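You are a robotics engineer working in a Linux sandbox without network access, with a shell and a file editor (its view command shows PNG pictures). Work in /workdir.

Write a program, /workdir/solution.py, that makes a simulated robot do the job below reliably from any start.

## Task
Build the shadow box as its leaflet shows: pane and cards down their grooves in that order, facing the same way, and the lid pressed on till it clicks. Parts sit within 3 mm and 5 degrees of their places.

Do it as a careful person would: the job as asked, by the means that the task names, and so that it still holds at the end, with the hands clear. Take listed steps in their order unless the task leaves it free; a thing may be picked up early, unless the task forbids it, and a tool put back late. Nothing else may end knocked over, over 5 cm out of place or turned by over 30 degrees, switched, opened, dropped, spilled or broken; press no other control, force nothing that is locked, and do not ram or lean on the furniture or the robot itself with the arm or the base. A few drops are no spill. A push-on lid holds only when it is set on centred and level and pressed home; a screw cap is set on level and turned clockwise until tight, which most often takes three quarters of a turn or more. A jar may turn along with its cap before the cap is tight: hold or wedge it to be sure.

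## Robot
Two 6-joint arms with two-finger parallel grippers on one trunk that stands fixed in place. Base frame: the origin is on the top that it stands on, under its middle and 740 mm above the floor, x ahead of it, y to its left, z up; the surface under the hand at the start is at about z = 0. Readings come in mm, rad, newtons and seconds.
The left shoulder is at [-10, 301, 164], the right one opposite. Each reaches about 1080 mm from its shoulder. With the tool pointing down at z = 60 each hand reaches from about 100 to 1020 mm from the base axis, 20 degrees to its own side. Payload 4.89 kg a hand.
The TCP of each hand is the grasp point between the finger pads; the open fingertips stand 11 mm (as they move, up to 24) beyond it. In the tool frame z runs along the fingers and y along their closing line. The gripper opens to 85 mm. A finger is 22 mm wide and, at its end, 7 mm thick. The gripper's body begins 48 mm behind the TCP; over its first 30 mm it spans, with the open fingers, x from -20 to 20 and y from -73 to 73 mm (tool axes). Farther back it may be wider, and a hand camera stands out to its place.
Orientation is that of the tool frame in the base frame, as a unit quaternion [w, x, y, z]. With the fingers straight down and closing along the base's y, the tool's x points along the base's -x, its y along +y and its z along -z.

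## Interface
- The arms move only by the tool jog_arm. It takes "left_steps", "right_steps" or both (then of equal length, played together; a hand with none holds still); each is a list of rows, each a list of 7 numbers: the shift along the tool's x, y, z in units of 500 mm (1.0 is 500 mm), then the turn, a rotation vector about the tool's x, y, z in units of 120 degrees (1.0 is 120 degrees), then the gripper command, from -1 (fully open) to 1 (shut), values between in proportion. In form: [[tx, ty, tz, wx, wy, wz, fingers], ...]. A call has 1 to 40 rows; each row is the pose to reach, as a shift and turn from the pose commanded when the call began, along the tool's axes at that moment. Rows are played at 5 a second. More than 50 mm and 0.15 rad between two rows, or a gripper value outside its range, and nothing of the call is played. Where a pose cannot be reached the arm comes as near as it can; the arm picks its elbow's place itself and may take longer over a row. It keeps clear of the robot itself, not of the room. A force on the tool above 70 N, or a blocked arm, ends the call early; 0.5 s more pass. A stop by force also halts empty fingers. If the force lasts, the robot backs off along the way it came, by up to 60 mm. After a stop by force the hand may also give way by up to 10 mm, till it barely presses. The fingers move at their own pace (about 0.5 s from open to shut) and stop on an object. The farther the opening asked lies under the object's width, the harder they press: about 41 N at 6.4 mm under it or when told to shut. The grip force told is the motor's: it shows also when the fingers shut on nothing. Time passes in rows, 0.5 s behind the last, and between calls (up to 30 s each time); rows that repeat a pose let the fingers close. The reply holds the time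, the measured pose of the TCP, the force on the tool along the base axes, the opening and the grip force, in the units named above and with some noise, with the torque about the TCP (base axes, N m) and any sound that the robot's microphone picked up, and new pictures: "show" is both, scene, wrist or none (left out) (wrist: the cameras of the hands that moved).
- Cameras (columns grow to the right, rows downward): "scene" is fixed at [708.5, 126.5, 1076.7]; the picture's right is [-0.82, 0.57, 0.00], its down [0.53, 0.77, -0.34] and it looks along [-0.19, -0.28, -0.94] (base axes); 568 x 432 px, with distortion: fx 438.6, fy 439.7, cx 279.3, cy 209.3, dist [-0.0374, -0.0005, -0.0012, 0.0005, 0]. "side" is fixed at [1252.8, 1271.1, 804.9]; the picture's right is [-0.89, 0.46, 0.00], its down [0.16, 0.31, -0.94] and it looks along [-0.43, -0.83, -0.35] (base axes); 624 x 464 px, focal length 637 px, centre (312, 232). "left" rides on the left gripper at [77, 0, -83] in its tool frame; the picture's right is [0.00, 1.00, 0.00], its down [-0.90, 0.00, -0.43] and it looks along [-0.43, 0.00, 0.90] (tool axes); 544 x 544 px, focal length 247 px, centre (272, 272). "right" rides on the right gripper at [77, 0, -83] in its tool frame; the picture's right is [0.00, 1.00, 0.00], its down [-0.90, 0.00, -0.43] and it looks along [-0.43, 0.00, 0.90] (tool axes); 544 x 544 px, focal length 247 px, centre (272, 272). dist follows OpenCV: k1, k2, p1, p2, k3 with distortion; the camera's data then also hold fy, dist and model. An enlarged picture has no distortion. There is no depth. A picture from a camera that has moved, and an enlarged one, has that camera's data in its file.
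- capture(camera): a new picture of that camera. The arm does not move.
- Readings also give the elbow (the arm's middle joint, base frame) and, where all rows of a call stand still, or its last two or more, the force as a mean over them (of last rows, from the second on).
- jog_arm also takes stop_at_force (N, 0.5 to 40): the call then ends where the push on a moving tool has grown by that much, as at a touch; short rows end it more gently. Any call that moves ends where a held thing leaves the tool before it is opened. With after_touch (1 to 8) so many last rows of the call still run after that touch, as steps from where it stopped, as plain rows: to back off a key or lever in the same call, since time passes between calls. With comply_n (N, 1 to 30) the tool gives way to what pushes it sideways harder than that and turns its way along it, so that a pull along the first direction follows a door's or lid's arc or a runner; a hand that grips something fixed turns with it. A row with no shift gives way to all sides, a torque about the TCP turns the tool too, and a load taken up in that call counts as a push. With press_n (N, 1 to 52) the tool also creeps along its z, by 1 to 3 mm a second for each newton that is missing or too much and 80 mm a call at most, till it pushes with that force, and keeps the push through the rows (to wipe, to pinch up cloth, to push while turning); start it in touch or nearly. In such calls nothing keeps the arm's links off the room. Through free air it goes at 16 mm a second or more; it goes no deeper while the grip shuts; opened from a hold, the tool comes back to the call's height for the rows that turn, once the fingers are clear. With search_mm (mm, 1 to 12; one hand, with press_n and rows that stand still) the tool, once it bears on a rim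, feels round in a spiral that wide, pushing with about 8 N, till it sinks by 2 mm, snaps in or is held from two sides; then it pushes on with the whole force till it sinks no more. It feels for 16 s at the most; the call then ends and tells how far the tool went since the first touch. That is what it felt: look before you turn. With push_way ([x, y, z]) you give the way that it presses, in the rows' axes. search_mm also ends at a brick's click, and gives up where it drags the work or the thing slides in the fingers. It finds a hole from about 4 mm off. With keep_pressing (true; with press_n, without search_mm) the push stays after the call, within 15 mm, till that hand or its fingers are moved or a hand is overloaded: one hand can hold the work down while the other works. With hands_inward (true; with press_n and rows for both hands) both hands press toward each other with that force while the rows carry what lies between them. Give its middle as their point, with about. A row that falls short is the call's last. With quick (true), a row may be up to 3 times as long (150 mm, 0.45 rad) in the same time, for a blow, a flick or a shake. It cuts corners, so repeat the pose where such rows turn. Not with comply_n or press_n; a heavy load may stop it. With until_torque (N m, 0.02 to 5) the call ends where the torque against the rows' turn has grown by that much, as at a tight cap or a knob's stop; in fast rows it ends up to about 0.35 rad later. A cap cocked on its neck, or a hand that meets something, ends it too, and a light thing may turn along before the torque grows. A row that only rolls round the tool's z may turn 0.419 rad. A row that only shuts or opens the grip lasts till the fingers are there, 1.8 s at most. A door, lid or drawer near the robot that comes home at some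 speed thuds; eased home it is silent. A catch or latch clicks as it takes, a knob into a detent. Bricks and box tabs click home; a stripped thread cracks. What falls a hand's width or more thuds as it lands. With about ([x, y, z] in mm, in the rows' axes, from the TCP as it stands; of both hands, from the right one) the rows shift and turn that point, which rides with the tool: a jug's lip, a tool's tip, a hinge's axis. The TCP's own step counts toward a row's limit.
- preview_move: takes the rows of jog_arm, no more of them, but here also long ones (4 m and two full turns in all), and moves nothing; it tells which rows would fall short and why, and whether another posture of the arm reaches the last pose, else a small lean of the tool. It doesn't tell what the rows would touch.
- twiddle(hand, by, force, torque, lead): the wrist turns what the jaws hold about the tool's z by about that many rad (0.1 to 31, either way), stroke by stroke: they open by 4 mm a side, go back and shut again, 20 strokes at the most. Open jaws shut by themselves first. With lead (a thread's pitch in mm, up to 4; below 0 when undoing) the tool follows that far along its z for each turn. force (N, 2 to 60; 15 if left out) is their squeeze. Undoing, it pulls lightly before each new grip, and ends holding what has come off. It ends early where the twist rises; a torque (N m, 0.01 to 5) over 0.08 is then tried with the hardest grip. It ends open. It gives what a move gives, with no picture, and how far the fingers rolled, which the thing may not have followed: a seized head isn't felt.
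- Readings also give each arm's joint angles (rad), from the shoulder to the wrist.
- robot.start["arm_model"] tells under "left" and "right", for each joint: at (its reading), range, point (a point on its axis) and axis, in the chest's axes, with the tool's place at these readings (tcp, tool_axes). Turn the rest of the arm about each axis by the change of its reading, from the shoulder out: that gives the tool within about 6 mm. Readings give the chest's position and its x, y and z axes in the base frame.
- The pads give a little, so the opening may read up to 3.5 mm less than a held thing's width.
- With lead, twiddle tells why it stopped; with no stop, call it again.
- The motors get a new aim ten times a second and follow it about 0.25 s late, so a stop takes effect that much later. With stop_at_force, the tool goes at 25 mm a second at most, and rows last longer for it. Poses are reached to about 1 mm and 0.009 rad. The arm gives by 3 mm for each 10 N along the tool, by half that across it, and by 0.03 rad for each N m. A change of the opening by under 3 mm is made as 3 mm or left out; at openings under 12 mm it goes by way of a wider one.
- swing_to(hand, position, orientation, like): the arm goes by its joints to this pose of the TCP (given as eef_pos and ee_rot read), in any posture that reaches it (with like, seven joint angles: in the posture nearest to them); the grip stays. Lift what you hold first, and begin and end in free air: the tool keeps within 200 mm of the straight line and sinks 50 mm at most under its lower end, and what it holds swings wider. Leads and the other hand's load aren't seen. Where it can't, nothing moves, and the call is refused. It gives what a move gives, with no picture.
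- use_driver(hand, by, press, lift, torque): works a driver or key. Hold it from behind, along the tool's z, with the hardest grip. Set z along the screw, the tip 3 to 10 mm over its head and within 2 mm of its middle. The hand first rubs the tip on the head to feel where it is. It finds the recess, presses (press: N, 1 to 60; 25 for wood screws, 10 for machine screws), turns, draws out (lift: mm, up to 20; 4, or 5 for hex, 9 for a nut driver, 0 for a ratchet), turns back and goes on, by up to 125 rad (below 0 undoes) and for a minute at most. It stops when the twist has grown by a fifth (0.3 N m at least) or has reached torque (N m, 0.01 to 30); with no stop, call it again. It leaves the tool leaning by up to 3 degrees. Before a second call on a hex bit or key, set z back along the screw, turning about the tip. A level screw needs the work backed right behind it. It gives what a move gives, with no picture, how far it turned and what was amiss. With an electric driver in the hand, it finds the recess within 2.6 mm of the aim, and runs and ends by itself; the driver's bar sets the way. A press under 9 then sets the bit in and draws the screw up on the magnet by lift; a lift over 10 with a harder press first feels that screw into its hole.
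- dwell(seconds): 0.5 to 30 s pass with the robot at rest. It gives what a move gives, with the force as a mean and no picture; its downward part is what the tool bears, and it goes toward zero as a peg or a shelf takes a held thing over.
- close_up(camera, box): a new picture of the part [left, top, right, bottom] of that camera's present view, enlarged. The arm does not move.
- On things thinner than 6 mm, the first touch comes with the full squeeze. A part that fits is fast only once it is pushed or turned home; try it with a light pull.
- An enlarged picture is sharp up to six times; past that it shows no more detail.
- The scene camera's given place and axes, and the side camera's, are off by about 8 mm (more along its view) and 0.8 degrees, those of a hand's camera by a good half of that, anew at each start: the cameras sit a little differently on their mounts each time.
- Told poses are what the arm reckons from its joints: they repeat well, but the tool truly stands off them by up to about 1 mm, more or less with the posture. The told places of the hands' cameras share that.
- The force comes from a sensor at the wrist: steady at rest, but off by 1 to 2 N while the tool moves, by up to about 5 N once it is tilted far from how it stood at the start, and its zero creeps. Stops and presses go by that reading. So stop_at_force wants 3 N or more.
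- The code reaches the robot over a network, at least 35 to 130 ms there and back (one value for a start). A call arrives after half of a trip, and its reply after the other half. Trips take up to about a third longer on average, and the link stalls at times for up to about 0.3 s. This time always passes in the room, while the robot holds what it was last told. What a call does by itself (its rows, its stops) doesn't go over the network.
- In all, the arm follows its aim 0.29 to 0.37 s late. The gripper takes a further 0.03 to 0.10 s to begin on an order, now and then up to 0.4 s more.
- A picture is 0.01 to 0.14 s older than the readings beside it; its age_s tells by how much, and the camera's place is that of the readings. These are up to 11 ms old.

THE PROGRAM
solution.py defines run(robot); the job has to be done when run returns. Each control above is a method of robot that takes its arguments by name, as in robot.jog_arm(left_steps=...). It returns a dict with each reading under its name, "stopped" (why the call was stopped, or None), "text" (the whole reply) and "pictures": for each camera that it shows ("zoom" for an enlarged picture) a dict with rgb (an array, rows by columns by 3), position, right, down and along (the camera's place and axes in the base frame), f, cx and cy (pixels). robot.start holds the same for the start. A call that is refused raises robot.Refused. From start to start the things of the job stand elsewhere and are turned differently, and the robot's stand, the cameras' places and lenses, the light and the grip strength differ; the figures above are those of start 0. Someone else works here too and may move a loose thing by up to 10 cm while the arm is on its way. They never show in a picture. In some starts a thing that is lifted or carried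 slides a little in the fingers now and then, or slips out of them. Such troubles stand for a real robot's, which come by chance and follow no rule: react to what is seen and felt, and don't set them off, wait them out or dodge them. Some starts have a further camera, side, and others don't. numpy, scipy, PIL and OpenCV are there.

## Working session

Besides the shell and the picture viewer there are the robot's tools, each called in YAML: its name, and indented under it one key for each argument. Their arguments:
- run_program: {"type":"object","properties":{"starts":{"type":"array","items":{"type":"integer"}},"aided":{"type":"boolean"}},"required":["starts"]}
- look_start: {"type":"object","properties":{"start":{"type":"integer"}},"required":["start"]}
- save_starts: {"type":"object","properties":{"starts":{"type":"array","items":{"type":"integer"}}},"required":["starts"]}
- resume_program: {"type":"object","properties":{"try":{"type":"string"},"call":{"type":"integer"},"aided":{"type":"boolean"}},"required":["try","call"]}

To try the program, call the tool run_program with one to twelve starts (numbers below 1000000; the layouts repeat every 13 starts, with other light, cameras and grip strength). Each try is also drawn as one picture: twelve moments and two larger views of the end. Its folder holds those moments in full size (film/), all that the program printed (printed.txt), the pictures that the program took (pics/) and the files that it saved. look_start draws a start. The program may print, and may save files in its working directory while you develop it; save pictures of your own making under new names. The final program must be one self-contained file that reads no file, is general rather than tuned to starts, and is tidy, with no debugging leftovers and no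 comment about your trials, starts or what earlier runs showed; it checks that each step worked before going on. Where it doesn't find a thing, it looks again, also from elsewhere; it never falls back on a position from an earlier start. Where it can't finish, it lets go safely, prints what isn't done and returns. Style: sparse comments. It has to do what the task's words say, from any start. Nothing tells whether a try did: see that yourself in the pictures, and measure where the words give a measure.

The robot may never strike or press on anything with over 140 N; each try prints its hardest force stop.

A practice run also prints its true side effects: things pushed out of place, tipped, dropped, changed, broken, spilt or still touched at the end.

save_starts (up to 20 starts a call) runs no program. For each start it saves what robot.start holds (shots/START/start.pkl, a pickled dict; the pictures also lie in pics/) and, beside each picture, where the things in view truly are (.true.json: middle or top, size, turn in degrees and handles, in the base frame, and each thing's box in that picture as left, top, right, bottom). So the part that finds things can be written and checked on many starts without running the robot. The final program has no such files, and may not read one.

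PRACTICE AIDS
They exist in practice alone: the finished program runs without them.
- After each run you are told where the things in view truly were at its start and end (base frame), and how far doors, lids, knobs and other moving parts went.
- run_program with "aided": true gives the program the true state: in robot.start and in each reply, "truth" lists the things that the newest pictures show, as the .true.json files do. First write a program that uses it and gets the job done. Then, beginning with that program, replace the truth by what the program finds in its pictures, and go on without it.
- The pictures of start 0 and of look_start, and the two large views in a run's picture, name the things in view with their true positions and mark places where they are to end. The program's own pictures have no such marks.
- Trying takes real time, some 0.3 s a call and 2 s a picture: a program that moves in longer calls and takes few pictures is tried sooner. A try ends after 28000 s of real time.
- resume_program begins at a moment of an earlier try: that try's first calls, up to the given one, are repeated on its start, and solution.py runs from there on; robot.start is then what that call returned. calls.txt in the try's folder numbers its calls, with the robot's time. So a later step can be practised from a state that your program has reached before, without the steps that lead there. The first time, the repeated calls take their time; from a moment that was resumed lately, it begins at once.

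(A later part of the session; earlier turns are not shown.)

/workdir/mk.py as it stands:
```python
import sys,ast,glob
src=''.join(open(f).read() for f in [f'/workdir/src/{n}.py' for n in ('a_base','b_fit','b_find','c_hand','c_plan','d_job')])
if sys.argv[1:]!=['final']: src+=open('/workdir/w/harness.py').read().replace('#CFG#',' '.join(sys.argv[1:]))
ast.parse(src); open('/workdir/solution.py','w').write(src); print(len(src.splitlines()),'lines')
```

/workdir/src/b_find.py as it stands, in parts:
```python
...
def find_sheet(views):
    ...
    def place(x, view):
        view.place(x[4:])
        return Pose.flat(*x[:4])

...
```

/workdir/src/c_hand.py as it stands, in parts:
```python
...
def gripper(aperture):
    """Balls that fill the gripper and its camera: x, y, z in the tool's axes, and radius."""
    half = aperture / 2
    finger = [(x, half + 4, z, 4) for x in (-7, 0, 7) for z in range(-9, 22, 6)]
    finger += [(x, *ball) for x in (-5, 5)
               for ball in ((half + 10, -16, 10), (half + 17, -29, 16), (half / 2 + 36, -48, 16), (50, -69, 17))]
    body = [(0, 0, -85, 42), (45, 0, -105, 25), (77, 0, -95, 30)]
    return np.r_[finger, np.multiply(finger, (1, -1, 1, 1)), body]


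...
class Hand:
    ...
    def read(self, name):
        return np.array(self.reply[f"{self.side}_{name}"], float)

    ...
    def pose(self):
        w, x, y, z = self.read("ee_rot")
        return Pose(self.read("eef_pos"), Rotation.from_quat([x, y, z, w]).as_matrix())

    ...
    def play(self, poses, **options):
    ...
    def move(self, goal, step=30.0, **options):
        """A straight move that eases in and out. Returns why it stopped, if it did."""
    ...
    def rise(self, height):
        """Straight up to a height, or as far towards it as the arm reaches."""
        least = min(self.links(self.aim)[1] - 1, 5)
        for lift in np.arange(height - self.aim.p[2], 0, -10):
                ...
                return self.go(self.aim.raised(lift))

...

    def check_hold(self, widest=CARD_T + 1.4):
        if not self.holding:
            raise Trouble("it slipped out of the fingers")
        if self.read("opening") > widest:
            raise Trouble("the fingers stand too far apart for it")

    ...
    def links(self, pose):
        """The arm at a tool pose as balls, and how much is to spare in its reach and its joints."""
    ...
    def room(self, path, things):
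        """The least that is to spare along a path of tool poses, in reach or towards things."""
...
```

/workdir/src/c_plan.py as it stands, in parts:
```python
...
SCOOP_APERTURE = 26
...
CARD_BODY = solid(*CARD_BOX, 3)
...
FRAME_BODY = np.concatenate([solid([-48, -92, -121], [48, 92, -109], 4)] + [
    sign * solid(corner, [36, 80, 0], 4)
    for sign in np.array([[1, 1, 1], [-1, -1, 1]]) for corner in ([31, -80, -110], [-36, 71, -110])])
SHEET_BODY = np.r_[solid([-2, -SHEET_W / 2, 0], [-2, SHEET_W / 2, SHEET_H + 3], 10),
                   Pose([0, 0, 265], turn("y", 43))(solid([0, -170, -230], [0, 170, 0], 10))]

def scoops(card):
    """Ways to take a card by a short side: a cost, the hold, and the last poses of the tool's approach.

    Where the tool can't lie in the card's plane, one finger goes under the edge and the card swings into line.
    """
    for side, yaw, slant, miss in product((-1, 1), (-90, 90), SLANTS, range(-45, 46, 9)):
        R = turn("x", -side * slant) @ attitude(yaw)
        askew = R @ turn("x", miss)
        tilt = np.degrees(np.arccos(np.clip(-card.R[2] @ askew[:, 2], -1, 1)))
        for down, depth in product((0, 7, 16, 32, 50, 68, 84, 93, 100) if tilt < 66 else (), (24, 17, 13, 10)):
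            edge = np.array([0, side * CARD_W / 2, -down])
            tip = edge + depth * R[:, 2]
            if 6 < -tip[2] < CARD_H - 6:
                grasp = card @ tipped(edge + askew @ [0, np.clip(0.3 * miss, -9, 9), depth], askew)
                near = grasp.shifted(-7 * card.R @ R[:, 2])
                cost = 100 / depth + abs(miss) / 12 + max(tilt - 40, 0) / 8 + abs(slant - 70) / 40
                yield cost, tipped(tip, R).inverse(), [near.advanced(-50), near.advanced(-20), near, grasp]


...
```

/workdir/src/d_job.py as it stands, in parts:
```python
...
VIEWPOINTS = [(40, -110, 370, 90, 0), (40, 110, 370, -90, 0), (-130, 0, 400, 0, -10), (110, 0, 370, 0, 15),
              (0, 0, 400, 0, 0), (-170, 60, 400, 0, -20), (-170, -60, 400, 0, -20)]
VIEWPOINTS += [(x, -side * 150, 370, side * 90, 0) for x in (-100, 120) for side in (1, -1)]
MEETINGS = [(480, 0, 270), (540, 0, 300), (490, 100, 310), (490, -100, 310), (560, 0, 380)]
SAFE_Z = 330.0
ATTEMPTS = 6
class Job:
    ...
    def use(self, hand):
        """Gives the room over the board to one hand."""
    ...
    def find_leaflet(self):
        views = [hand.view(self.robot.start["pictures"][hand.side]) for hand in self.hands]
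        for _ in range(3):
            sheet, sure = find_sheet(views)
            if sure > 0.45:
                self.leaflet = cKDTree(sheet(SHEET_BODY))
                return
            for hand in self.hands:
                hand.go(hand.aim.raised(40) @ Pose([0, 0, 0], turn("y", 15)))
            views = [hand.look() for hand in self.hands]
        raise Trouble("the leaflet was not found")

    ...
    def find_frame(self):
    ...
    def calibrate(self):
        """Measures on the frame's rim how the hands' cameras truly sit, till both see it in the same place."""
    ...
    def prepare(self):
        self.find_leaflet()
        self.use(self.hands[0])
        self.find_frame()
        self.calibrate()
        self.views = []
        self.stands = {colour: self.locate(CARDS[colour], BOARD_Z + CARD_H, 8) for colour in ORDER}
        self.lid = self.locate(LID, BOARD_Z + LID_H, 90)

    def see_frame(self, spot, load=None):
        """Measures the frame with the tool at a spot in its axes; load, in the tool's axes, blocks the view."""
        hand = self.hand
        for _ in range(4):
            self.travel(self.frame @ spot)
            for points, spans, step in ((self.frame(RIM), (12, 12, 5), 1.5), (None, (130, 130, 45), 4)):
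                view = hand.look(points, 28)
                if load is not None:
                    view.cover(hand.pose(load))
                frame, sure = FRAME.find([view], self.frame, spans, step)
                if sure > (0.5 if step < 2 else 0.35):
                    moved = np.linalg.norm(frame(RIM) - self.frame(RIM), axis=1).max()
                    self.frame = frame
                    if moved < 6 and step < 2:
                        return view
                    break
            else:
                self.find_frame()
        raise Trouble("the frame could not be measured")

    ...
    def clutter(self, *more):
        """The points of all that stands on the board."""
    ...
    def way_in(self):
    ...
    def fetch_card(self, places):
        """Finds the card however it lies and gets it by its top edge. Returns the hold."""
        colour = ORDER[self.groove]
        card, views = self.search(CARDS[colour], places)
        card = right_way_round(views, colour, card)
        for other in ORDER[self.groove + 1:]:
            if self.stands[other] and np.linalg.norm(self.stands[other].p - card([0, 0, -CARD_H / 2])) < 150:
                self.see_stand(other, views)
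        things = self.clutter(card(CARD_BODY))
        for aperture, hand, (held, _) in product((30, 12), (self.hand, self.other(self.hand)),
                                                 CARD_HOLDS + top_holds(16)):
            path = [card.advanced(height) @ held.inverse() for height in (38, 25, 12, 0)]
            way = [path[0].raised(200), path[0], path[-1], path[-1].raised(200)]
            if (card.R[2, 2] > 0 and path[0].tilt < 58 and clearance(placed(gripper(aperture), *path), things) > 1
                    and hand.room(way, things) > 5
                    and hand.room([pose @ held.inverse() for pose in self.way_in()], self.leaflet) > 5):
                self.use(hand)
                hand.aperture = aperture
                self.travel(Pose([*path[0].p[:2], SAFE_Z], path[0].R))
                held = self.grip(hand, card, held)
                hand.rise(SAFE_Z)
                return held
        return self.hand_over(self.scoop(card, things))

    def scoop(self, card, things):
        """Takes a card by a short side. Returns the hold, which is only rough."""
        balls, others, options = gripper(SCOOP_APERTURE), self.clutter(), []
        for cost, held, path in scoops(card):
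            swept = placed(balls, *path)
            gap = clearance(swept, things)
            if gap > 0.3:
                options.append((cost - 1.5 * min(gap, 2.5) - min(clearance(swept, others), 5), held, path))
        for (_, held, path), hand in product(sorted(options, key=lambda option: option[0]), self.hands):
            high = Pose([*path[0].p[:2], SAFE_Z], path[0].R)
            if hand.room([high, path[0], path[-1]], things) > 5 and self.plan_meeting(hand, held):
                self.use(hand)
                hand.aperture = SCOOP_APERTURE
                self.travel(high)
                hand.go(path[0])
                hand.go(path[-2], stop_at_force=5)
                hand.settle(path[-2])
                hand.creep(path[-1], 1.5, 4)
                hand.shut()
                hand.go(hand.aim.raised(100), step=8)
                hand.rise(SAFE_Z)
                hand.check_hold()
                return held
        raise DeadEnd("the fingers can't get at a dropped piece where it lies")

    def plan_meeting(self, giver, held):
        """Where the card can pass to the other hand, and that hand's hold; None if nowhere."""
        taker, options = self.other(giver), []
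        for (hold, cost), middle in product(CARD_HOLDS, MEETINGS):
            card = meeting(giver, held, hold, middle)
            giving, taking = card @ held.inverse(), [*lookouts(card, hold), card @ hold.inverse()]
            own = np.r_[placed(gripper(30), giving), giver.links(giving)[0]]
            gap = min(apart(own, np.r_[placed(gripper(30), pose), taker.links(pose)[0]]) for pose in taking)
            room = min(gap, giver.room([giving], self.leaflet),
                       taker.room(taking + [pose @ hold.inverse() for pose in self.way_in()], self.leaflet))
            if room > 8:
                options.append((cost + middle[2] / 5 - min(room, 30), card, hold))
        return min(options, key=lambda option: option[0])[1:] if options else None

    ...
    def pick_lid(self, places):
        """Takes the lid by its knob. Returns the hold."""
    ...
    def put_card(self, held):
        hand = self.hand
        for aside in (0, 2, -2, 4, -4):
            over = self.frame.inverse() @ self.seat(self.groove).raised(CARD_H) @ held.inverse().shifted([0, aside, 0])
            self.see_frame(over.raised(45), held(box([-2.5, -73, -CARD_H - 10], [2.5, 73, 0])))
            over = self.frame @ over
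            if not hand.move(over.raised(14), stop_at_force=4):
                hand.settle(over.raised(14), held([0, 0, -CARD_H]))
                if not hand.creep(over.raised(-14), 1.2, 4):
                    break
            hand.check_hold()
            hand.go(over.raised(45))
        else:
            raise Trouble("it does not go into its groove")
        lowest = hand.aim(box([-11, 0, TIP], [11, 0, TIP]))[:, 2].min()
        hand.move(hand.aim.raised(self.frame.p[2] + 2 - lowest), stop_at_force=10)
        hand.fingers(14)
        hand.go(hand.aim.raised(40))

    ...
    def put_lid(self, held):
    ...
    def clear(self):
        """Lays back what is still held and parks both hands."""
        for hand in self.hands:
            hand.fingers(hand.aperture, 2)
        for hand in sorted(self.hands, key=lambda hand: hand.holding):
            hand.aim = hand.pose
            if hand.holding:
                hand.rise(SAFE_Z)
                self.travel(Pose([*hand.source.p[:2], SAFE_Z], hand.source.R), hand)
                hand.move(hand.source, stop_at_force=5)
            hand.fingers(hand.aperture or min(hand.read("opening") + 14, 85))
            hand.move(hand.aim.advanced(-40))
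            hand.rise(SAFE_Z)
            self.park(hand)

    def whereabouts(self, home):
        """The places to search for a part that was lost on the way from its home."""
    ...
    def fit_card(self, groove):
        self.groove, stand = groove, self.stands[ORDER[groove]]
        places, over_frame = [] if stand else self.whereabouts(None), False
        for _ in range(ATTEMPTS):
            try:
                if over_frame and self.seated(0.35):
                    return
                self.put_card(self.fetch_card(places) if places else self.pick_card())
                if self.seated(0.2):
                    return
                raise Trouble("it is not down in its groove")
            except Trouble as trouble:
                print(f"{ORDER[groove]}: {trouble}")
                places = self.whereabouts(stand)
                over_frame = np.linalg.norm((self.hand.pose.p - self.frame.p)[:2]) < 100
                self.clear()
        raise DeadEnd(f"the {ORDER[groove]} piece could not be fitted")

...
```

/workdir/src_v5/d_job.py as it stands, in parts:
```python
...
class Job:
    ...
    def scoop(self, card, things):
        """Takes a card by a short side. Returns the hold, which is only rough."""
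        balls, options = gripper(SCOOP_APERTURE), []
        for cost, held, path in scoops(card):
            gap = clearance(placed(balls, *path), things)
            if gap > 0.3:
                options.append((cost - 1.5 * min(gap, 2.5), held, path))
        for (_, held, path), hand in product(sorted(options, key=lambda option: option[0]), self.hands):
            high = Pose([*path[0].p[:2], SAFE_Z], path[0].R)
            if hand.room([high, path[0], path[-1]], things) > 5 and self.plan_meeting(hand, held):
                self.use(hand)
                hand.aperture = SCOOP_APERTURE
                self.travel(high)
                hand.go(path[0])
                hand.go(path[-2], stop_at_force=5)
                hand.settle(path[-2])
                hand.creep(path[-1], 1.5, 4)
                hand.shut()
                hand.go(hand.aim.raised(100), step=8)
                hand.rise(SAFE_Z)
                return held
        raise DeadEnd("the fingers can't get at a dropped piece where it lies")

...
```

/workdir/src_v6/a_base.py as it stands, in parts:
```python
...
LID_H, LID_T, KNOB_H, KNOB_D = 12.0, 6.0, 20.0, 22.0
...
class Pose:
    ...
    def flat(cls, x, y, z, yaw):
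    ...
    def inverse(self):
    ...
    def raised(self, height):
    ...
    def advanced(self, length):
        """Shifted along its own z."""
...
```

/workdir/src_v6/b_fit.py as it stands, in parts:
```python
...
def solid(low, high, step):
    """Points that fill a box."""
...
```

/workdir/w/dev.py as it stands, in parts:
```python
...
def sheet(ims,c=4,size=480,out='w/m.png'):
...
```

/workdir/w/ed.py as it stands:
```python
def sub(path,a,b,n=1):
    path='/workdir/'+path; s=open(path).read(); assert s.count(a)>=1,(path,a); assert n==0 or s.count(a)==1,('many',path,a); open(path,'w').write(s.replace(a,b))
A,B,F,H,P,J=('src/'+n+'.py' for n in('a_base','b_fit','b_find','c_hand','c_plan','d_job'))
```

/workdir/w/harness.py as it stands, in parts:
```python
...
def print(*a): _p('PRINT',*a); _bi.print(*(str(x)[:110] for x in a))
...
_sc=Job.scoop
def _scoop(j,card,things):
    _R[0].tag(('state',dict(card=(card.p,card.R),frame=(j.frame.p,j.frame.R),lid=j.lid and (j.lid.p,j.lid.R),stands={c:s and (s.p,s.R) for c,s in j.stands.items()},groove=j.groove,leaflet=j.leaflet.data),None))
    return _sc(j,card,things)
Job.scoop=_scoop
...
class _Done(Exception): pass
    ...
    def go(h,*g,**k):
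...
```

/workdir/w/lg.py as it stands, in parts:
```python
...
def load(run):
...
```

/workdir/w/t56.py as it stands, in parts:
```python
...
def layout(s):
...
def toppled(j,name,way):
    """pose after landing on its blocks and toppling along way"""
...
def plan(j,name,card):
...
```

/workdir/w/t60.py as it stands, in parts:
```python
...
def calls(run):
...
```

```bash
cd /workdir && export PYTHONPATH=$PYTHONPATH:w && python3 - <<'E'
from ed import *
sub(J,'''              (0, 0, 400, 0, 0), (-170, 60, 400, 0, -20), (-170, -60, 400, 0, -20)]
VIEWPOINTS += [(x, -side * 150, 370, side * 90, 0) for x in (-100, 120) for side in (1, -1)]
''','''              (0, 0, 400, 0, 0), (-170, 60, 400, 0, -20), (-170, -60, 400, 0, -20),
              (-100, -150, 370, 90, 0), (-100, 150, 370, -90, 0), (120, -150, 370, 90, 0), (120, 150, 370, -90, 0),
              (-130, 170, 400, 0, -10), (-130, -170, 400, 0, -10)]
''')
sub(J,'''                self.leaflet = cKDTree(sheet(SHEET_BODY))
                return
''','''                self.leaflet = cKDTree(sheet(SHEET_BODY))
                return views
''')
sub(J,'''        self.find_leaflet()
        self.use(self.hands[0])
        self.find_frame()
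        self.calibrate()
''','''        views = self.find_leaflet()
        self.use(self.hands[0])
        self.find_frame()
        self.calibrate()
        for view, hand in zip(views, self.hands):
            view.place(hand.mount)
        self.leaflet = cKDTree(find_sheet(views)[0](SHEET_BODY))
''')
# closing fingers
sub(J,'''        things = self.clutter(card(CARD_BODY))
        for aperture''','''        things, others = self.clutter(card(CARD_BODY)), self.clutter()
        for aperture''')
sub(J,'''                    and hand.room(way, things) > 5
''','''                    and closes_freely(path[-1], others) and hand.room(way, things) > 5
''')
sub(J,"self.scoop(card, things))","self.scoop(card, things, others))")
sub(J,"def scoop(self, card, things):","def scoop(self, card, things, others):")
sub(J,"balls, others, options = gripper(SCOOP_APERTURE), self.clutter(), []","balls, options = gripper(SCOOP_APERTURE), []")
sub(J,"            if gap > 0.3:\n","            if gap > 0.3 and closes_freely(path[-1], others):\n")
sub(P,'''def scoops(card):''','''def closes_freely(grasp, others):
    """Whether no other thing lies between the fingers there."""
    between_pads = solid([-7, -12, -9], [7, 12, 20], 4)
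    return others.query(grasp(between_pads))[0].min() > 3


def scoops(card):''')
sub(J,'''giver.room([giving], self.leaflet),''','''giver.room([giving, giving.advanced(-90)], self.leaflet),''')
sub(J,'''        hand = self.hand
        for aside in (0, 2, -2, 4, -4):
            over =''','''        hand = self.hand
        for aside in (0, 2, -2, 4, -4):
            hand.check_hold()
            over =''')
sub(J,'''            hand.check_hold()
            hand.go(over.raised(45))
        else:''','''            hand.go(over.raised(45))
        else:''')
sub(J,'''            hand.check_hold()
            hand.play([hand.aim] * 10''','''            hand.check_hold(KNOB_D + 4)
            hand.play([hand.aim] * 10''')
sub(J,'''        for _ in range(ATTEMPTS):
            try:
                if over_frame and''','''        for attempt in range(ATTEMPTS):
            try:
                if attempt:
                    self.clear()
                if over_frame and''')
sub(J,'''                over_frame = np.linalg.norm((self.hand.pose.p - self.frame.p)[:2]) < 100
                self.clear()
''','''                over_frame |= np.linalg.norm((self.hand.pose.p - self.frame.p)[:2]) < 100
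''')
sub(J,'''        for _ in range(ATTEMPTS):
            try:
                self.put_lid(self.pick_lid(places))
            except Trouble as trouble:
                print(f"lid: {trouble}")
                places = self.whereabouts(home)
                self.clear()
''','''        for attempt in range(ATTEMPTS):
            try:
                if attempt:
                    self.clear()
                self.put_lid(self.pick_lid(places))
            except Trouble as trouble:
                print(f"lid: {trouble}")
                places = self.whereabouts(home)
''')
sub(J,'''            hand.move(hand.aim.advanced(-40))
            hand.rise(SAFE_Z)
''','''            if hand.aim.p[2] < 500:
                hand.move(hand.aim.advanced(-40))
            hand.rise(SAFE_Z)
''')
sub('w/harness.py',"def _scoop(j,card,things):","def _scoop(j,card,*things):")
sub('w/harness.py',"return _sc(j,card,things)","return _sc(j,card,*things)")
E
grep -h "grip.*off" runs/0{15,20}*/log.txt | awk '$NF>2.5'; grep -B12 "grip.*off.* 3.1$" runs/0{15,20}*/log.txt | cut -c1-200
```

```text
  47 grip left off [0.5 0.5 3.5] tilt 7 tip [ 0.1 -0.2  5.3] tool z [-0.35, -0.0, -0.94] grip 24.9 22.7
  252 grip right off [ 0.1  0.3 -0.9] tilt 3 tip [ -0.1 -24.6 -27. ] tool z [0.0, 0.31, -0.95] grip 32.7 3.1
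runs/020_start220/log.txt-   [stop] 218 stopped in row 14 (left hand): the force on the tool changed by as much as was asked; the  [480.3, -232.4, 80.9] [-2.2, -0.9, 2.3] [0.01, -0.13, -0.16]
runs/020_start220/log.txt-  230 hunt teal [ 507.1 -309.8   80.1] -1.2 sure 0.42 err [ 0.9 -0.3 -0.4] -0.2 tilt 45
runs/020_start220/log.txt-  236 hunt teal [ 507.4 -309.9   79.9] -1.0 sure 0.72 err [ 0.8 -0.5 -0.2] 0.0 tilt 45
runs/020_start220/log.txt-  lies n [0.7, -0.01, -0.71] up [0.71, -0.01, 0.7] corners [81. 80. 10. 11.]
runs/020_start220/log.txt-  236 see_stand blue [ 586.6 -309.8  107.4] -1.1 sure 0.72 err [ 1.2  0.2 -1.6] -0.1 tilt 0
runs/020_start220/log.txt-  236 see_stand black [ 509.5 -308.4  109.3] -0.7 sure 0.64 err [0.2 0.6 0.4] 0.3 tilt 3
runs/020_start220/log.txt-   [moved] 242 black scenery card [507.0, -309.0, 59.0] [507.0, -311.0, 71.0] 89.0 3
runs/020_start220/log.txt-   [moved] 243 black scenery card [507.0, -311.0, 71.0] [516.0, -310.0, 155.0] 104.0 5
runs/020_start220/log.txt-   [moved] 244 black scenery card [516.0, -310.0, 155.0] [516.0, -310.0, 298.0] 104.0 5
runs/020_start220/log.txt-  244 scooped left off [-0.6 -2.1 10.7] tilt 4 tip [  0.   63.6 -15.8] tool z [0.02, -0.27, -0.96] grip 37.9 3.9
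runs/020_start220/log.txt-   [moved] 245 black scenery card [516.0, -310.0, 298.0] [481.0, -3.0, 303.0] 90.0 2
runs/020_start220/log.txt-  249 hunt teal [478.4   0.6 331.9] 0.0 sure 0.72 err [-0.1 -0.3  0.9] 0.0 tilt 3
runs/020_start220/log.txt:  252 grip right off [ 0.1  0.3 -0.9] tilt 3 tip [ -0.1 -24.6 -27. ] tool z [0.0, 0.31, -0.95] grip 32.7 3.1
```

```bash
cd /workdir && export PYTHONPATH=$PYTHONPATH:w && grep "NONE\|##\| of " w/cov.txt; awk '{print $NF}' w/cov.txt | grep s$ | tr -d s | sort -n | tail -5; grep -o "slant [0-9]*" w/cov.txt | sort | uniq -c; cat > w/t68.py <<'E'
from t66 import raw
E
cat > w/t68.py <<'E'
import pickle,glob,os,collections
C=collections.Counter()
for d in sorted(glob.glob('runs/01[3-6]_*')):
    if not os.path.exists(d+'/log.pkl'): continue
    f=open(d+'/log.pkl','rb'); st=pickle.load(f)
    if isinstance(st,tuple): continue
    while True:
        try: n,k,a=pickle.load(f)
        except Exception: break
        if n!='jog_arm': continue
        key=[x for x in k if x.endswith('_steps')][0]
        if k[key][-1][6]>0.99: C[round(a[key[:-6]+'_opening'],1)]+=1
print(sorted(C.items()))
E
python3 w/t68.py
```

```text
## 0 leaflet y -23 x 164 frame y -50.0
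  black  -1 flat  NONE 15.9s
## 1 leaflet y -118 x 172 frame y -50.0
## 2 leaflet y -117 x 173 frame y -100.0
## 3 leaflet y -7 x 162 frame y 100.0
## 4 leaflet y 72 x 179 frame y 50.0
## 5 leaflet y 5 x 152 frame y 100.0
## 6 leaflet y -17 x 170 frame y 0.0
## 7 leaflet y -5 x 149 frame y -50.0
## 8 leaflet y 100 x 173 frame y 50.0
## 9 leaflet y -41 x 157 frame y 0.0
## 10 leaflet y 24 x 161 frame y 100.0
## 11 leaflet y -59 x 171 frame y 50.0
## 12 leaflet y -78 x 162 frame y -100.0
  black  -1 flat  NONE 17.6s
2 of 182
10.1
10.4
11.9
15.9
17.6
     15 slant 105
      4 slant 120
     31 slant 135
      3 slant 150
      1 slant 22
     23 slant 38
      3 slant 45
      6 slant 60
     79 slant 75
     15 slant 90
[(0.0, 134), (1.4, 39), (1.5, 46), (1.6, 96), (1.7, 1), (1.9, 41), (2.0, 55), (2.2, 24), (5.0, 1), (10.0, 1), (11.6, 1), (21.8, 15), (22.0, 12), (22.7, 5), (23.8, 1), (24.1, 1)]
```

```bash
cd /workdir && export PYTHONPATH=$PYTHONPATH:w && sed -i 's/widest=CARD_T + 1.4/widest=CARD_T + 0.7/' src/c_hand.py && cat w/t57.py && python3 w/t57.py 0 black -1 | tail -20; grep -B1 -A1 "slant 22\|slant 150" w/cov.txt | cut -c1-150; grep "slant 38" w/cov.txt | cut -c1-150 | head -12
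```

```text
from t56 import *
s,name,way=int(sys.argv[1]),sys.argv[2],int(sys.argv[3])
j=layout(s); kind,card=toppled(j,name,way); j.groove=ORDER.index(name)
things=j.clutter(card(CARD_BODY)); balls=gripper(26); rows=[]
def why(h,path):
    poses = [path[0]] + [between(a, b, s) for a, b in zip(path, path[1:]) for s in (0.25, 0.5, 0.75, 1)]
    out=[]
    for pose in poses:
        b,sp=h.links(pose); d,i=things.query(b[:,:3]); g=np.minimum(d,b[:,2]-9)-b[:,3]; out.append([*g.reshape(7,12).min(1),sp])
    m=np.min(out,0); return int(m.argmin()),round(m.min())
seen={}
for cost,held,path in scoops(card):
    gap=clearance(placed(balls,*path),things)
    if gap>0.3:
        g=path[-1]; key=tuple(g.R[:,2].round(2))+(tuple(g.R[:,0].round(1)),)
        high = Pose([*path[0].p[:2], SAFE_Z], path[0].R)
        w=[why(h,[high,path[0],path[-1]]) for h in j.hands]
        if key not in seen or max(x[1] for x in w)>max(x[1] for x in seen[key][2]): seen[key]=(round(gap,1),held.inverse()([0,0,24]).round(),w,held)
for k,v in sorted(seen.items(),key=lambda kv:-max(x[1] for x in kv[1][2]))[:25]:
    print(np.array(k[:3]),np.array(k[3]),*v[:3],[bool(j.plan_meeting(h,v[3])) for h in j.hands])
[-0.7   0.4  -0.59] [ 0.5  0.9 -0. ] 0.7 [  0. -64. -89.] [(7, -316), (0, -6)] [True, True]
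[-0.35 -0.61 -0.71] [ 0.9 -0.5 -0. ] 0.7 [  0.  61. -63.] [(7, -35), (1, -6)] [True, True]
[-0.5  -0.5  -0.71] [ 0.7 -0.7 -0. ] 0.8 [  0.  63. -86.] [(1, -6), (1, -23)] [True, True]
[ 0.5  -0.5  -0.71] [-0.7 -0.7 -0. ] 2.3 [ 0. 63. -7.] [(4, -16), (4, -6)] [True, True]
[ 0.4   0.7  -0.59] [-0.9  0.5 -0. ] 1.0 [  0. -61. -55.] [(7, -205), (0, -7)] [True, True]
[-0.21 -0.78 -0.59] [ 1.  -0.3 -0. ] 0.4 [  0.  57. -81.] [(7, -110), (1, -8)] [True, True]
[-0.5  -0.5  -0.71] [-0.7  0.7 -0. ] 2.4 [  0.  63. -93.] [(1, -8), (1, -24)] [True, True]
[-0.57 -0.57 -0.59] [ 0.7 -0.7 -0. ] 0.7 [  0.  61. -84.] [(1, -11), (1, -36)] [True, True]
[-0.57 -0.57 -0.59] [-0.7  0.7 -0. ] 0.7 [  0.  61. -84.] [(1, -11), (1, -36)] [True, True]
[ 0.18  0.68 -0.71] [-1.   0.3 -0. ] 2.2 [  0. -60. -10.] [(7, -215), (0, -12)] [True, True]
[ 0.35  0.61 -0.71] [-0.9  0.5 -0. ] 0.7 [  0. -61. -37.] [(7, -178), (0, -13)] [True, True]
[ 0.    0.81 -0.59] [-1.  0.  0.] 2.4 [  0. -60.  -7.] [(7, -278), (0, -13)] [True, True]
[-0.5   0.5  -0.71] [-0.7 -0.7 -0. ] 2.4 [  0. -63. -93.] [(7, -303), (0, -15)] [True, True]
[-0.5   0.5  -0.71] [ 0.7  0.7 -0. ] 2.4 [  0. -63. -93.] [(7, -303), (0, -15)] [True, True]
[-0.57  0.57 -0.59] [-0.7 -0.7 -0. ] 0.7 [  0. -61. -91.] [(7, -335), (0, -17)] [True, True]
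[-0.57  0.57 -0.59] [ 0.7  0.7 -0. ] 0.7 [  0. -61. -91.] [(7, -335), (0, -17)] [True, True]
[-0.4  -0.7  -0.59] [ 0.9 -0.5 -0. ] 1.9 [  0.  61. -88.] [(7, -17), (1, -28)] [True, True]
[ 0.    0.71 -0.71] [-1.  0.  0.] 2.4 [  0. -60.  -7.] [(7, -245), (0, -20)] [True, True]
[ 0.56 -0.44 -0.71] [-0.6 -0.8 -0. ] 0.7 [  0.  64. -15.] [(4, -22), (4, -20)] [True, True]
[ 0.75  0.3  -0.59] [-0.4  0.9 -0. ] 0.7 [  0. -65. -12.] [(7, -21), (2, -329)] [True, True]
  black   1 flat  scoop left  tip 60,-19 slant 75 miss 45 tilt 45 z [-0.18 -0.68 -0.71] gap 2.2 others 2.4 4.6s
  black  -1 flat  scoop left  tip -66,-9 slant 22 miss -45 tilt 45 z [ 0.66  0.26 -0.71] gap 2.4 others 2.4 6.4s
  pane    1 slope scoop left  tip 63,-93 slant 135 miss 45 tilt 38 z [ 0.37 -0.5  -0.79] gap 3.3 others 3.8 3.7s
--
  yellow  1 lean  scoop right tip -49,-44 slant 60 miss 18 tilt 58 z [-0.19  0.82 -0.53] gap 5.4 others 6.8 3.8s
  yellow -1 slope scoop right tip 64,-89 slant 150 miss -45 tilt 36 z [-0.48 -0.35 -0.81] gap 1.2 others 1.2 3.5s
  pink    1 flat+ scoop left  tip -60,-90 slant 105 miss 45 tilt 45 z [ 0.18  0.68 -0.71] gap 2.2 others 2.4 4.4s
--
  teal   -1 flat  scoop right tip -60,-71 slant 75 miss -45 tilt 45 z [ 0.18  0.68 -0.71] gap 2.2 others 2.4 3.8s
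  blue    1 slope scoop right tip 65,-91 slant 150 miss 45 tilt 36 z [ 0.48 -0.35 -0.81] gap 3.3 others 4.0 3.7s
  blue   -1 lean  scoop right tip -49,-44 slant 60 miss -9 tilt 65 z [ 0.3   0.86 -0.42] gap 4.4 others 4.4 5.0s
  purple  1 flat+ scoop right tip 65,-91 slant 150 miss 45 tilt 45 z [ 0.61 -0.35 -0.71] gap 2.4 others 2.4 5.8s
  purple -1 flat  scoop right tip 63,-7 slant 45 miss -45 tilt 45 z [ 0.5  -0.5  -0.71] gap 2.4 others 2.4 5.4s
  teal    1 lean  scoop left  tip 62,-42 slant 38 miss 9 tilt 55 z [-0.54 -0.61 -0.58] gap 2.4 others 2.4 10.4s
  teal    1 lean  scoop left  tip 60,-45 slant 38 miss 18 tilt 47 z [-0.43 -0.59 -0.69] gap 3.4 others 3.9 5.4s
  yellow  1 lean  scoop right tip -55,-87 slant 38 miss 18 tilt 46 z [-0.41  0.59 -0.7 ] gap 3.6 others 8.0 4.2s
  teal    1 lean  scoop right tip -55,-87 slant 38 miss 18 tilt 47 z [-0.43  0.59 -0.69] gap 3.6 others 6.5 3.9s
  blue   -1 lean  scoop right tip -55,-87 slant 38 miss -18 tilt 46 z [ 0.41  0.59 -0.7 ] gap 3.6 others 8.0 5.1s
  yellow  1 lean  scoop right tip -55,-87 slant 38 miss 18 tilt 46 z [-0.41  0.59 -0.7 ] gap 3.6 others 8.0 3.7s
  teal    1 lean  scoop right tip -55,-87 slant 38 miss 18 tilt 47 z [-0.43  0.59 -0.69] gap 3.6 others 6.5 3.9s
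  blue   -1 lean  scoop right tip -55,-87 slant 38 miss -18 tilt 46 z [ 0.41  0.59 -0.7 ] gap 3.6 others 8.0 4.2s
  yellow  1 lean  scoop right tip -55,-87 slant 38 miss 18 tilt 46 z [-0.41  0.59 -0.7 ] gap 3.6 others 8.0 4.1s
  teal    1 lean  scoop right tip -55,-87 slant 38 miss 18 tilt 47 z [-0.43  0.59 -0.69] gap 3.6 others 6.5 3.7s
  blue   -1 lean  scoop right tip -55,-87 slant 38 miss -18 tilt 46 z [ 0.41  0.59 -0.7 ] gap 3.6 others 8.0 4.5s
  teal    1 lean  scoop left  tip 62,-42 slant 38 miss 9 tilt 55 z [-0.54 -0.61 -0.58] gap 2.4 others 2.4 10.0s
```

```bash
cd /workdir && export PYTHONPATH=$PYTHONPATH:w && grep "moved.*frame" runs/020_start2{15,19,20,10}/log.txt | cut -c1-150; cat > w/t69.py <<'E'
from t60 import *
for run,cs in (('020_start215',(153,154,155,156,157,378,379,380,381)),('020_start219',(191,192,193,194,195,196))):
  T={}
  for st,c,n,k,r in calls(run):
    t=r.get('truth') or []; t=t['things'] if isinstance(t,dict) else t; T.update({o['name']:o for o in t})
    if c in cs and n=='jog_arm':
        side=[x for x in k if x.endswith('_steps')][0][:-6]
        class R: start=st
        h=Hand(R,side); h.reply=r; f=T['shadow box frame']; P=Pose.flat(*f['centre'][:2],130,f['yaw']-90)(FRAME_BODY); Q=h.pose.inverse()(P)
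        g=gripper(float(h.read('opening'))); D=cdist(Q,g[:,:3])-g[:,3]; i,jj=np.unravel_index(D.argmin(),D.shape)
        L=h.links(h.pose)[0]; DL=cdist(P,L[:,:3])-L[:,3]
        print(run,c,side,h.pose.p,'frame',f['centre'],f['yaw'],'F',r[side+'_wrist_force'],'T',r[side+'_wrist_torque'],'gap',D.min().round(1),'at',Q[i].round(),'links',DL.min(0).reshape(7,12).min(1).round())
E
python3 w/t69.py
```

```text
runs/020_start215/log.txt:   [moved] 155 shadow box frame [445.0, -50.0, 70.0] [448.0, -49.0, 70.0] 89.0 0
runs/020_start215/log.txt:   [moved] 380 shadow box frame [449.0, -49.0, 70.0] [452.0, -48.0, 70.0] 86.0 0
runs/020_start219/log.txt:   [moved] 193 shadow box frame [445.0, 50.0, 70.0] [448.0, 49.0, 70.0] 92.0 0
020_start215 153 left [364.9  29.1 330.1] frame [445.0, -50.0, 70.0] 90.0 F [1.3, 1.5, 1.2] T [-0.27, 0.2, 0.13] gap 173.1 at [ -41. -133.  150.] links [467. 483. 539. 373. 363. 326. 245.]
020_start215 154 left [365.1  29.3  77.5] frame [445.0, -50.0, 70.0] 90.0 F [0.7, 1.1, 1.6] T [-0.28, 0.14, 0.11] gap 18.4 at [-58.   5. -69.] links [467. 451. 462.  96. 113.  92.  27.]
020_start215 155 left [374.2  63.7  42.1] frame [448.0, -49.0, 70.0] 89.0 F [-0.1, 0.5, 1.7] T [-0.24, 0.08, 0.07] gap 12.3 at [-53.   9. -77.] links [467. 445. 458.  55.  78.  60.  15.]
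020_start215 156 left [374.2  63.7  42.1] frame [448.0, -49.0, 70.0] 89.0 F [-0.1, 1.0, 1.1] T [-0.24, 0.1, 0.08] gap 12.3 at [-53.   9. -77.] links [467. 445. 459.  55.  78.  60.  15.]
020_start215 157 left [374.2  63.7  42.1] frame [448.0, -49.0, 70.0] 89.0 F [-0.2, 0.9, 0.9] T [-0.21, 0.07, 0.07] gap 12.3 at [-53.   9. -77.] links [467. 445. 459.  55.  78.  60.  15.]
020_start215 378 left [371.2  29.3 330.2] frame [449.0, -49.0, 70.0] 88.0 F [0.8, 1.0, 1.3] T [-0.23, 0.16, 0.11] gap 173.4 at [ -43. -134.  149.] links [470. 485. 536. 374. 363. 324. 245.]
020_start215 379 left [372.   29.4  77.4] frame [449.0, -49.0, 70.0] 88.0 F [1.2, 0.6, 1.9] T [-0.26, 0.2, 0.2] gap 14.6 at [-55.   2. -72.] links [469. 451. 460.  96. 113.  87.  23.]
020_start215 380 left [380.   64.   42.2] frame [452.0, -48.0, 70.0] 86.0 F [0.0, 0.5, 1.6] T [-0.21, 0.08, 0.07] gap 12.2 at [-53.   7. -78.] links [471. 447. 458.  56.  79.  55.  13.]
020_start215 381 left [381.2  70.6  42.2] frame [453.0, -47.0, 70.0] 86.0 F [0.3, 0.6, 1.8] T [-0.24, 0.12, 0.1] gap 12.2 at [-54.   6. -79.] links [470. 448. 461.  56.  79.  55.  13.]
020_start219 191 right [378.1 -47.  330.2] frame [445.0, 50.0, 70.0] 91.0 F [0.1, 0.0, 1.8] T [0.13, 0.13, 0.05] gap 172.5 at [-36. 161. 119.] links [469. 495. 562. 341. 338. 309. 235.]
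020_start219 192 right [377.7 -47.8  69.7] frame [445.0, 50.0, 70.0] 91.0 F [0.1, 0.4, 1.6] T [0.08, 0.14, 0.03] gap 16.8 at [-37. -34. -23.] links [468. 457. 462.  68.  90.  95.  34.]
020_start219 193 right [397.2 -82.6  40.3] frame [448.0, 49.0, 70.0] 92.0 F [-0.7, 0.6, 1.5] T [0.04, 0.07, 0.09] gap 9.0 at [-24.  33. -13.] links [468. 446. 453.  35.  63.  67.  19.]
020_start219 194 right [398.  -82.6  40.4] frame [449.0, 49.0, 70.0] 92.0 F [-0.2, 0.4, 1.4] T [0.06, 0.11, 0.06] gap 9.2 at [-46. -14. -67.] links [469. 446. 454.  36.  63.  66.  18.]
020_start219 195 right [401.1 -88.8  40.6] frame [451.0, 48.0, 70.0] 94.0 F [-0.1, 0.7, 1.5] T [0.04, 0.12, 0.02] gap 11.1 at [-48. -14. -67.] links [470. 449. 457.  38.  66.  64.  19.]
020_start219 196 right [401.3 -89.2  41.2] frame [451.0, 48.0, 70.0] 94.0 F [0.0, 0.4, 3.9] T [-0.28, -0.14, -0.05] gap 11.1 at [-48. -14. -66.] links [471. 448. 456.  37.  65.  64.  19.]
```

```bash
cd /workdir && export PYTHONPATH=$PYTHONPATH:w && python3 - <<'E'
from ed import *
sub(H,"body = [(0, 0, -85, 42), (45","body = [(0, 0, -85, 42), (-13, 0, -82, 44), (45")
E
(OMP_NUM_THREADS=1 python3 w/t56.py all 0,1,2,3,4,5,6 > w/cov1.txt &  OMP_NUM_THREADS=1 python3 w/t56.py all 7,8,9,10,11,12 > w/cov2.txt; wait); cat w/cov1.txt w/cov2.txt > w/cov.txt; grep "NONE\|##\| of " w/cov.txt;  grep -o "slant [0-9]*" w/cov.txt | sort | uniq -c
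```

```text
## 0 leaflet y -23 x 164 frame y -50.0
  black   1 flat  NONE 17.9s
  black  -1 flat  NONE 16.2s
## 1 leaflet y -118 x 172 frame y -50.0
## 2 leaflet y -117 x 173 frame y -100.0
## 3 leaflet y -7 x 162 frame y 100.0
## 4 leaflet y 72 x 179 frame y 50.0
  pink    1 flat+ NONE 7.4s
  purple -1 flat  NONE 10.7s
## 5 leaflet y 5 x 152 frame y 100.0
  pane    1 slope NONE 7.7s
## 6 leaflet y -17 x 170 frame y 0.0
5 of 98
## 7 leaflet y -5 x 149 frame y -50.0
## 8 leaflet y 100 x 173 frame y 50.0
  pink    1 flat+ NONE 8.0s
  pink   -1 slope NONE 4.4s
  purple -1 flat  NONE 10.9s
## 9 leaflet y -41 x 157 frame y 0.0
## 10 leaflet y 24 x 161 frame y 100.0
  pane   -1 flat  NONE 18.8s
## 11 leaflet y -59 x 171 frame y 50.0
## 12 leaflet y -78 x 162 frame y -100.0
  black  -1 flat  NONE 17.6s
5 of 84
     11 slant 105
      6 slant 120
     29 slant 135
      2 slant 22
      2 slant 30
     20 slant 38
      2 slant 45
      6 slant 60
     78 slant 75
     16 slant 90
```

```bash
cd /workdir && export PYTHONPATH=$PYTHONPATH:w && sed -i 's/    if gap>0.3:/    if gap>0.3 and closes_freely(path[-1],others):/; s/^things=j.clutter(card(CARD_BODY));/others=j.clutter(); things=j.clutter(card(CARD_BODY));/; s/\[:25\]/[:3]/' w/t57.py && for a in "0 black 1" "0 black -1" "4 pink 1" "4 purple -1" "5 pane 1" "8 pink 1" "8 pink -1" "8 purple -1" "10 pane -1" "12 black -1"; do echo "== $a"; python3 w/t57.py $a; done
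```

```text
== 0 black 1
[ 0.   -0.71 -0.71] [ 1. -0.  0.] 2.4 [  0.  60. -50.] [(7, -169), (1, 0)] [True, True]
[-0.66  0.26 -0.71] [0.4 0.9 0. ] 2.4 [  0. -66.  -9.] [(7, -320), (0, -3)] [True, True]
[-0.66  0.26 -0.71] [-0.4 -0.9  0. ] 2.4 [  0. -66.  -9.] [(7, -320), (0, -3)] [True, True]
== 0 black -1
[ 0.21  0.78 -0.59] [-1.   0.3 -0. ] 2.4 [  0. -60. -10.] [(7, -245), (0, -2)] [True, True]
[-0.61  0.35 -0.71] [-0.5 -0.9 -0. ] 0.8 [  0. -65. -84.] [(7, -282), (0, -5)] [True, True]
[-0.61  0.35 -0.71] [ 0.5  0.9 -0. ] 0.8 [  0. -65. -84.] [(7, -282), (0, -5)] [True, True]
== 4 pink 1
[ 0.35  0.61 -0.71] [-0.9  0.5  0. ] 0.7 [  0. -61. -88.] [(4, -3), (4, -25)] [True, True]
[ 0.4   0.7  -0.59] [-0.9  0.5  0. ] 0.7 [  0. -59. -86.] [(4, -17), (4, -52)] [True, True]
[-0.18 -0.68 -0.71] [-1.   0.3  0. ] 2.2 [  0.  60. -53.] [(0, -36), (7, -253)] [True, True]
== 4 purple -1
[ 0.66 -0.26 -0.71] [-0.4 -0.9 -0. ] 2.4 [ 0. 66. -9.] [(7, -184), (4, -28)] [True, True]
[ 0.75 -0.3  -0.59] [-0.4 -0.9 -0. ] 0.7 [  0.  65. -19.] [(7, -172), (4, -32)] [True, True]
[-0.21 -0.78 -0.59] [ 1.  -0.3 -0. ] 2.4 [  0.  60. -65.] [(0, -35), (7, -298)] [True, True]
== 5 pane 1
[ 0.37  0.5  -0.79] [-0.7  0.7  0.1] 0.8 [  0. -63. -86.] [(6, 8), (4, -20)] [False, False]
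[ 0.05  0.68 -0.73] [-1.   0.3  0.2] 0.5 [  0. -60. -81.] [(1, 1), (1, -23)] [True, True]
[ 0.36 -0.77 -0.53] [-0.9 -0.5  0.2] 1.5 [  0.  61. -88.] [(0, -1), (7, -294)] [True, True]
== 8 pink 1
[ 0.35  0.61 -0.71] [-0.9  0.5  0. ] 1.6 [  0. -61. -88.] [(4, 3), (4, -13)] [True, True]
[ 0.4   0.7  -0.59] [-0.9  0.5  0. ] 1.9 [  0. -61. -88.] [(4, -12), (4, -44)] [True, True]
[ 0.5   0.5  -0.71] [-0.7  0.7  0. ] 0.8 [  0. -63. -86.] [(4, -41), (4, -45)] [True, True]
== 8 pink -1
[-0.36 -0.77 -0.53] [ 0.9 -0.5  0.2] 1.2 [  0.  59. -94.] [(0, -50), (7, -308)] [True, True]
[-0.36 -0.77 -0.53] [-0.9  0.5 -0.2] 1.2 [  0.  59. -94.] [(0, -50), (7, -308)] [True, True]
[-0.29 -0.7  -0.65] [ 0.9 -0.5  0.2] 0.6 [  0.  61. -79.] [(0, -51), (7, -273)] [True, True]
== 8 purple -1
[ 0.75 -0.3  -0.59] [-0.4 -0.9 -0. ] 0.7 [  0.  65. -19.] [(7, -182), (4, -32)] [True, True]
[ 0.5   0.5  -0.71] [-0.7  0.7 -0. ] 0.8 [  0. -63. -14.] [(4, -33), (4, -37)] [True, True]
[ 0.66 -0.26 -0.71] [-0.4 -0.9 -0. ] 2.4 [ 0. 66. -9.] [(7, -174), (7, -33)] [True, True]
== 10 pane -1
[ 0.4  -0.7  -0.59] [-0.9 -0.5 -0. ] 0.7 [ 0. 59. -6.] [(0, 4), (7, -260)] [True, True]
[-0.18  0.68 -0.71] [ 1.   0.3 -0. ] 2.2 [  0. -60. -47.] [(1, 0), (7, -119)] [True, True]
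[-0.35  0.61 -0.71] [ 0.9  0.5 -0. ] 0.6 [  0. -61. -11.] [(1, -1), (7, -51)] [True, True]
== 12 black -1
[-0.57 -0.57 -0.59] [ 0.7 -0.7 -0. ] 0.7 [  0.  61. -84.] [(1, 31), (1, -42)] [False, True]
[-0.57 -0.57 -0.59] [-0.7  0.7 -0. ] 1.0 [  0.  63. -86.] [(1, 31), (1, -42)] [False, True]
[-0.5  -0.5  -0.71] [ 0.7 -0.7 -0. ] 0.8 [  0.  63. -86.] [(7, 29), (1, -28)] [False, True]
```

```bash
cd /workdir && export PYTHONPATH=$PYTHONPATH:w && python3 - <<'E'
from ed import *
sub(J,'''        for (_, held, path), hand in product(sorted(options, key=lambda option: option[0]), self.hands):
''','''        options.sort(key=lambda option: option[0])
        for margin, (_, held, path), hand in product((5, -4), options, self.hands):
''')
sub(J,"path[-1]], things) > 5 and self.plan_meeting","path[-1]], things) > margin and self.plan_meeting")
sub(J,"room = min(gap, giver.room(","room = min(gap - 8, giver.room(")
sub(J,"            if room > 8:\n","            if room > 0:\n")
sub(J,"for pose in self.way_in()], self.leaflet) > 5):","for pose in self.way_in()], self.leaflet) > 0):")
E
cat > w/t70.py <<'E'
from t56 import *
for a in sys.argv[1:]:
    s,name,way=a.split(); j=layout(int(s)); kind,card=toppled(j,name,int(way)); t0=time.process_time(); print(a,kind,plan(j,name,card),round(time.process_time()-t0))
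E
python3 w/t70.py "0 black 1" "0 black -1" "4 pink 1" "4 purple -1" "5 pane 1" "8 pink 1" "10 pane -1" "12 black -1"
python3 mk.py "CFG.update(topple=dict(enumerate({1:(1,-1,1,-1,1,-1,1),2:(-1,1,1,1,-1,-1,1),6:(1,-1,1,1,1,-1,1),7:(-1,1,1,-1,-1,1,-1),11:(-1,-1,1,1,1,-1,-1),12:(1,1,1,-1,-1,-1,1)}[SEED%13])),last=6)"
```

```text
0 black 1 flat scoop right tip 60,-50 slant 90 miss 45 tilt 45 z [ 0.   -0.71 -0.71] gap 2.4 others 2.4 20
0 black -1 flat scoop right tip -60,-10 slant 75 miss -36 tilt 54 z [ 0.21  0.78 -0.59] gap 2.4 others 2.4 17
4 pink 1 flat+ scoop left  tip -61,-88 slant 120 miss 45 tilt 45 z [ 0.35  0.61 -0.71] gap 0.7 others 0.7 12
4 purple -1 flat NONE 17
5 pane 1 slope scoop left  tip -63,-86 slant 135 miss 45 tilt 38 z [ 0.37  0.5  -0.79] gap 0.8 others 1.1 7
8 pink 1 flat+ scoop left  tip -61,-88 slant 120 miss 45 tilt 45 z [ 0.35  0.61 -0.71] gap 1.6 others 2.4 10
10 pane -1 flat scoop left  tip -60,-47 slant 105 miss -45 tilt 45 z [-0.18  0.68 -0.71] gap 2.2 others 2.4 23
12 black -1 flat scoop left  tip 63,-93 slant 135 miss -45 tilt 45 z [-0.5  -0.5  -0.71] gap 2.4 others 2.4 8
1464 lines
```

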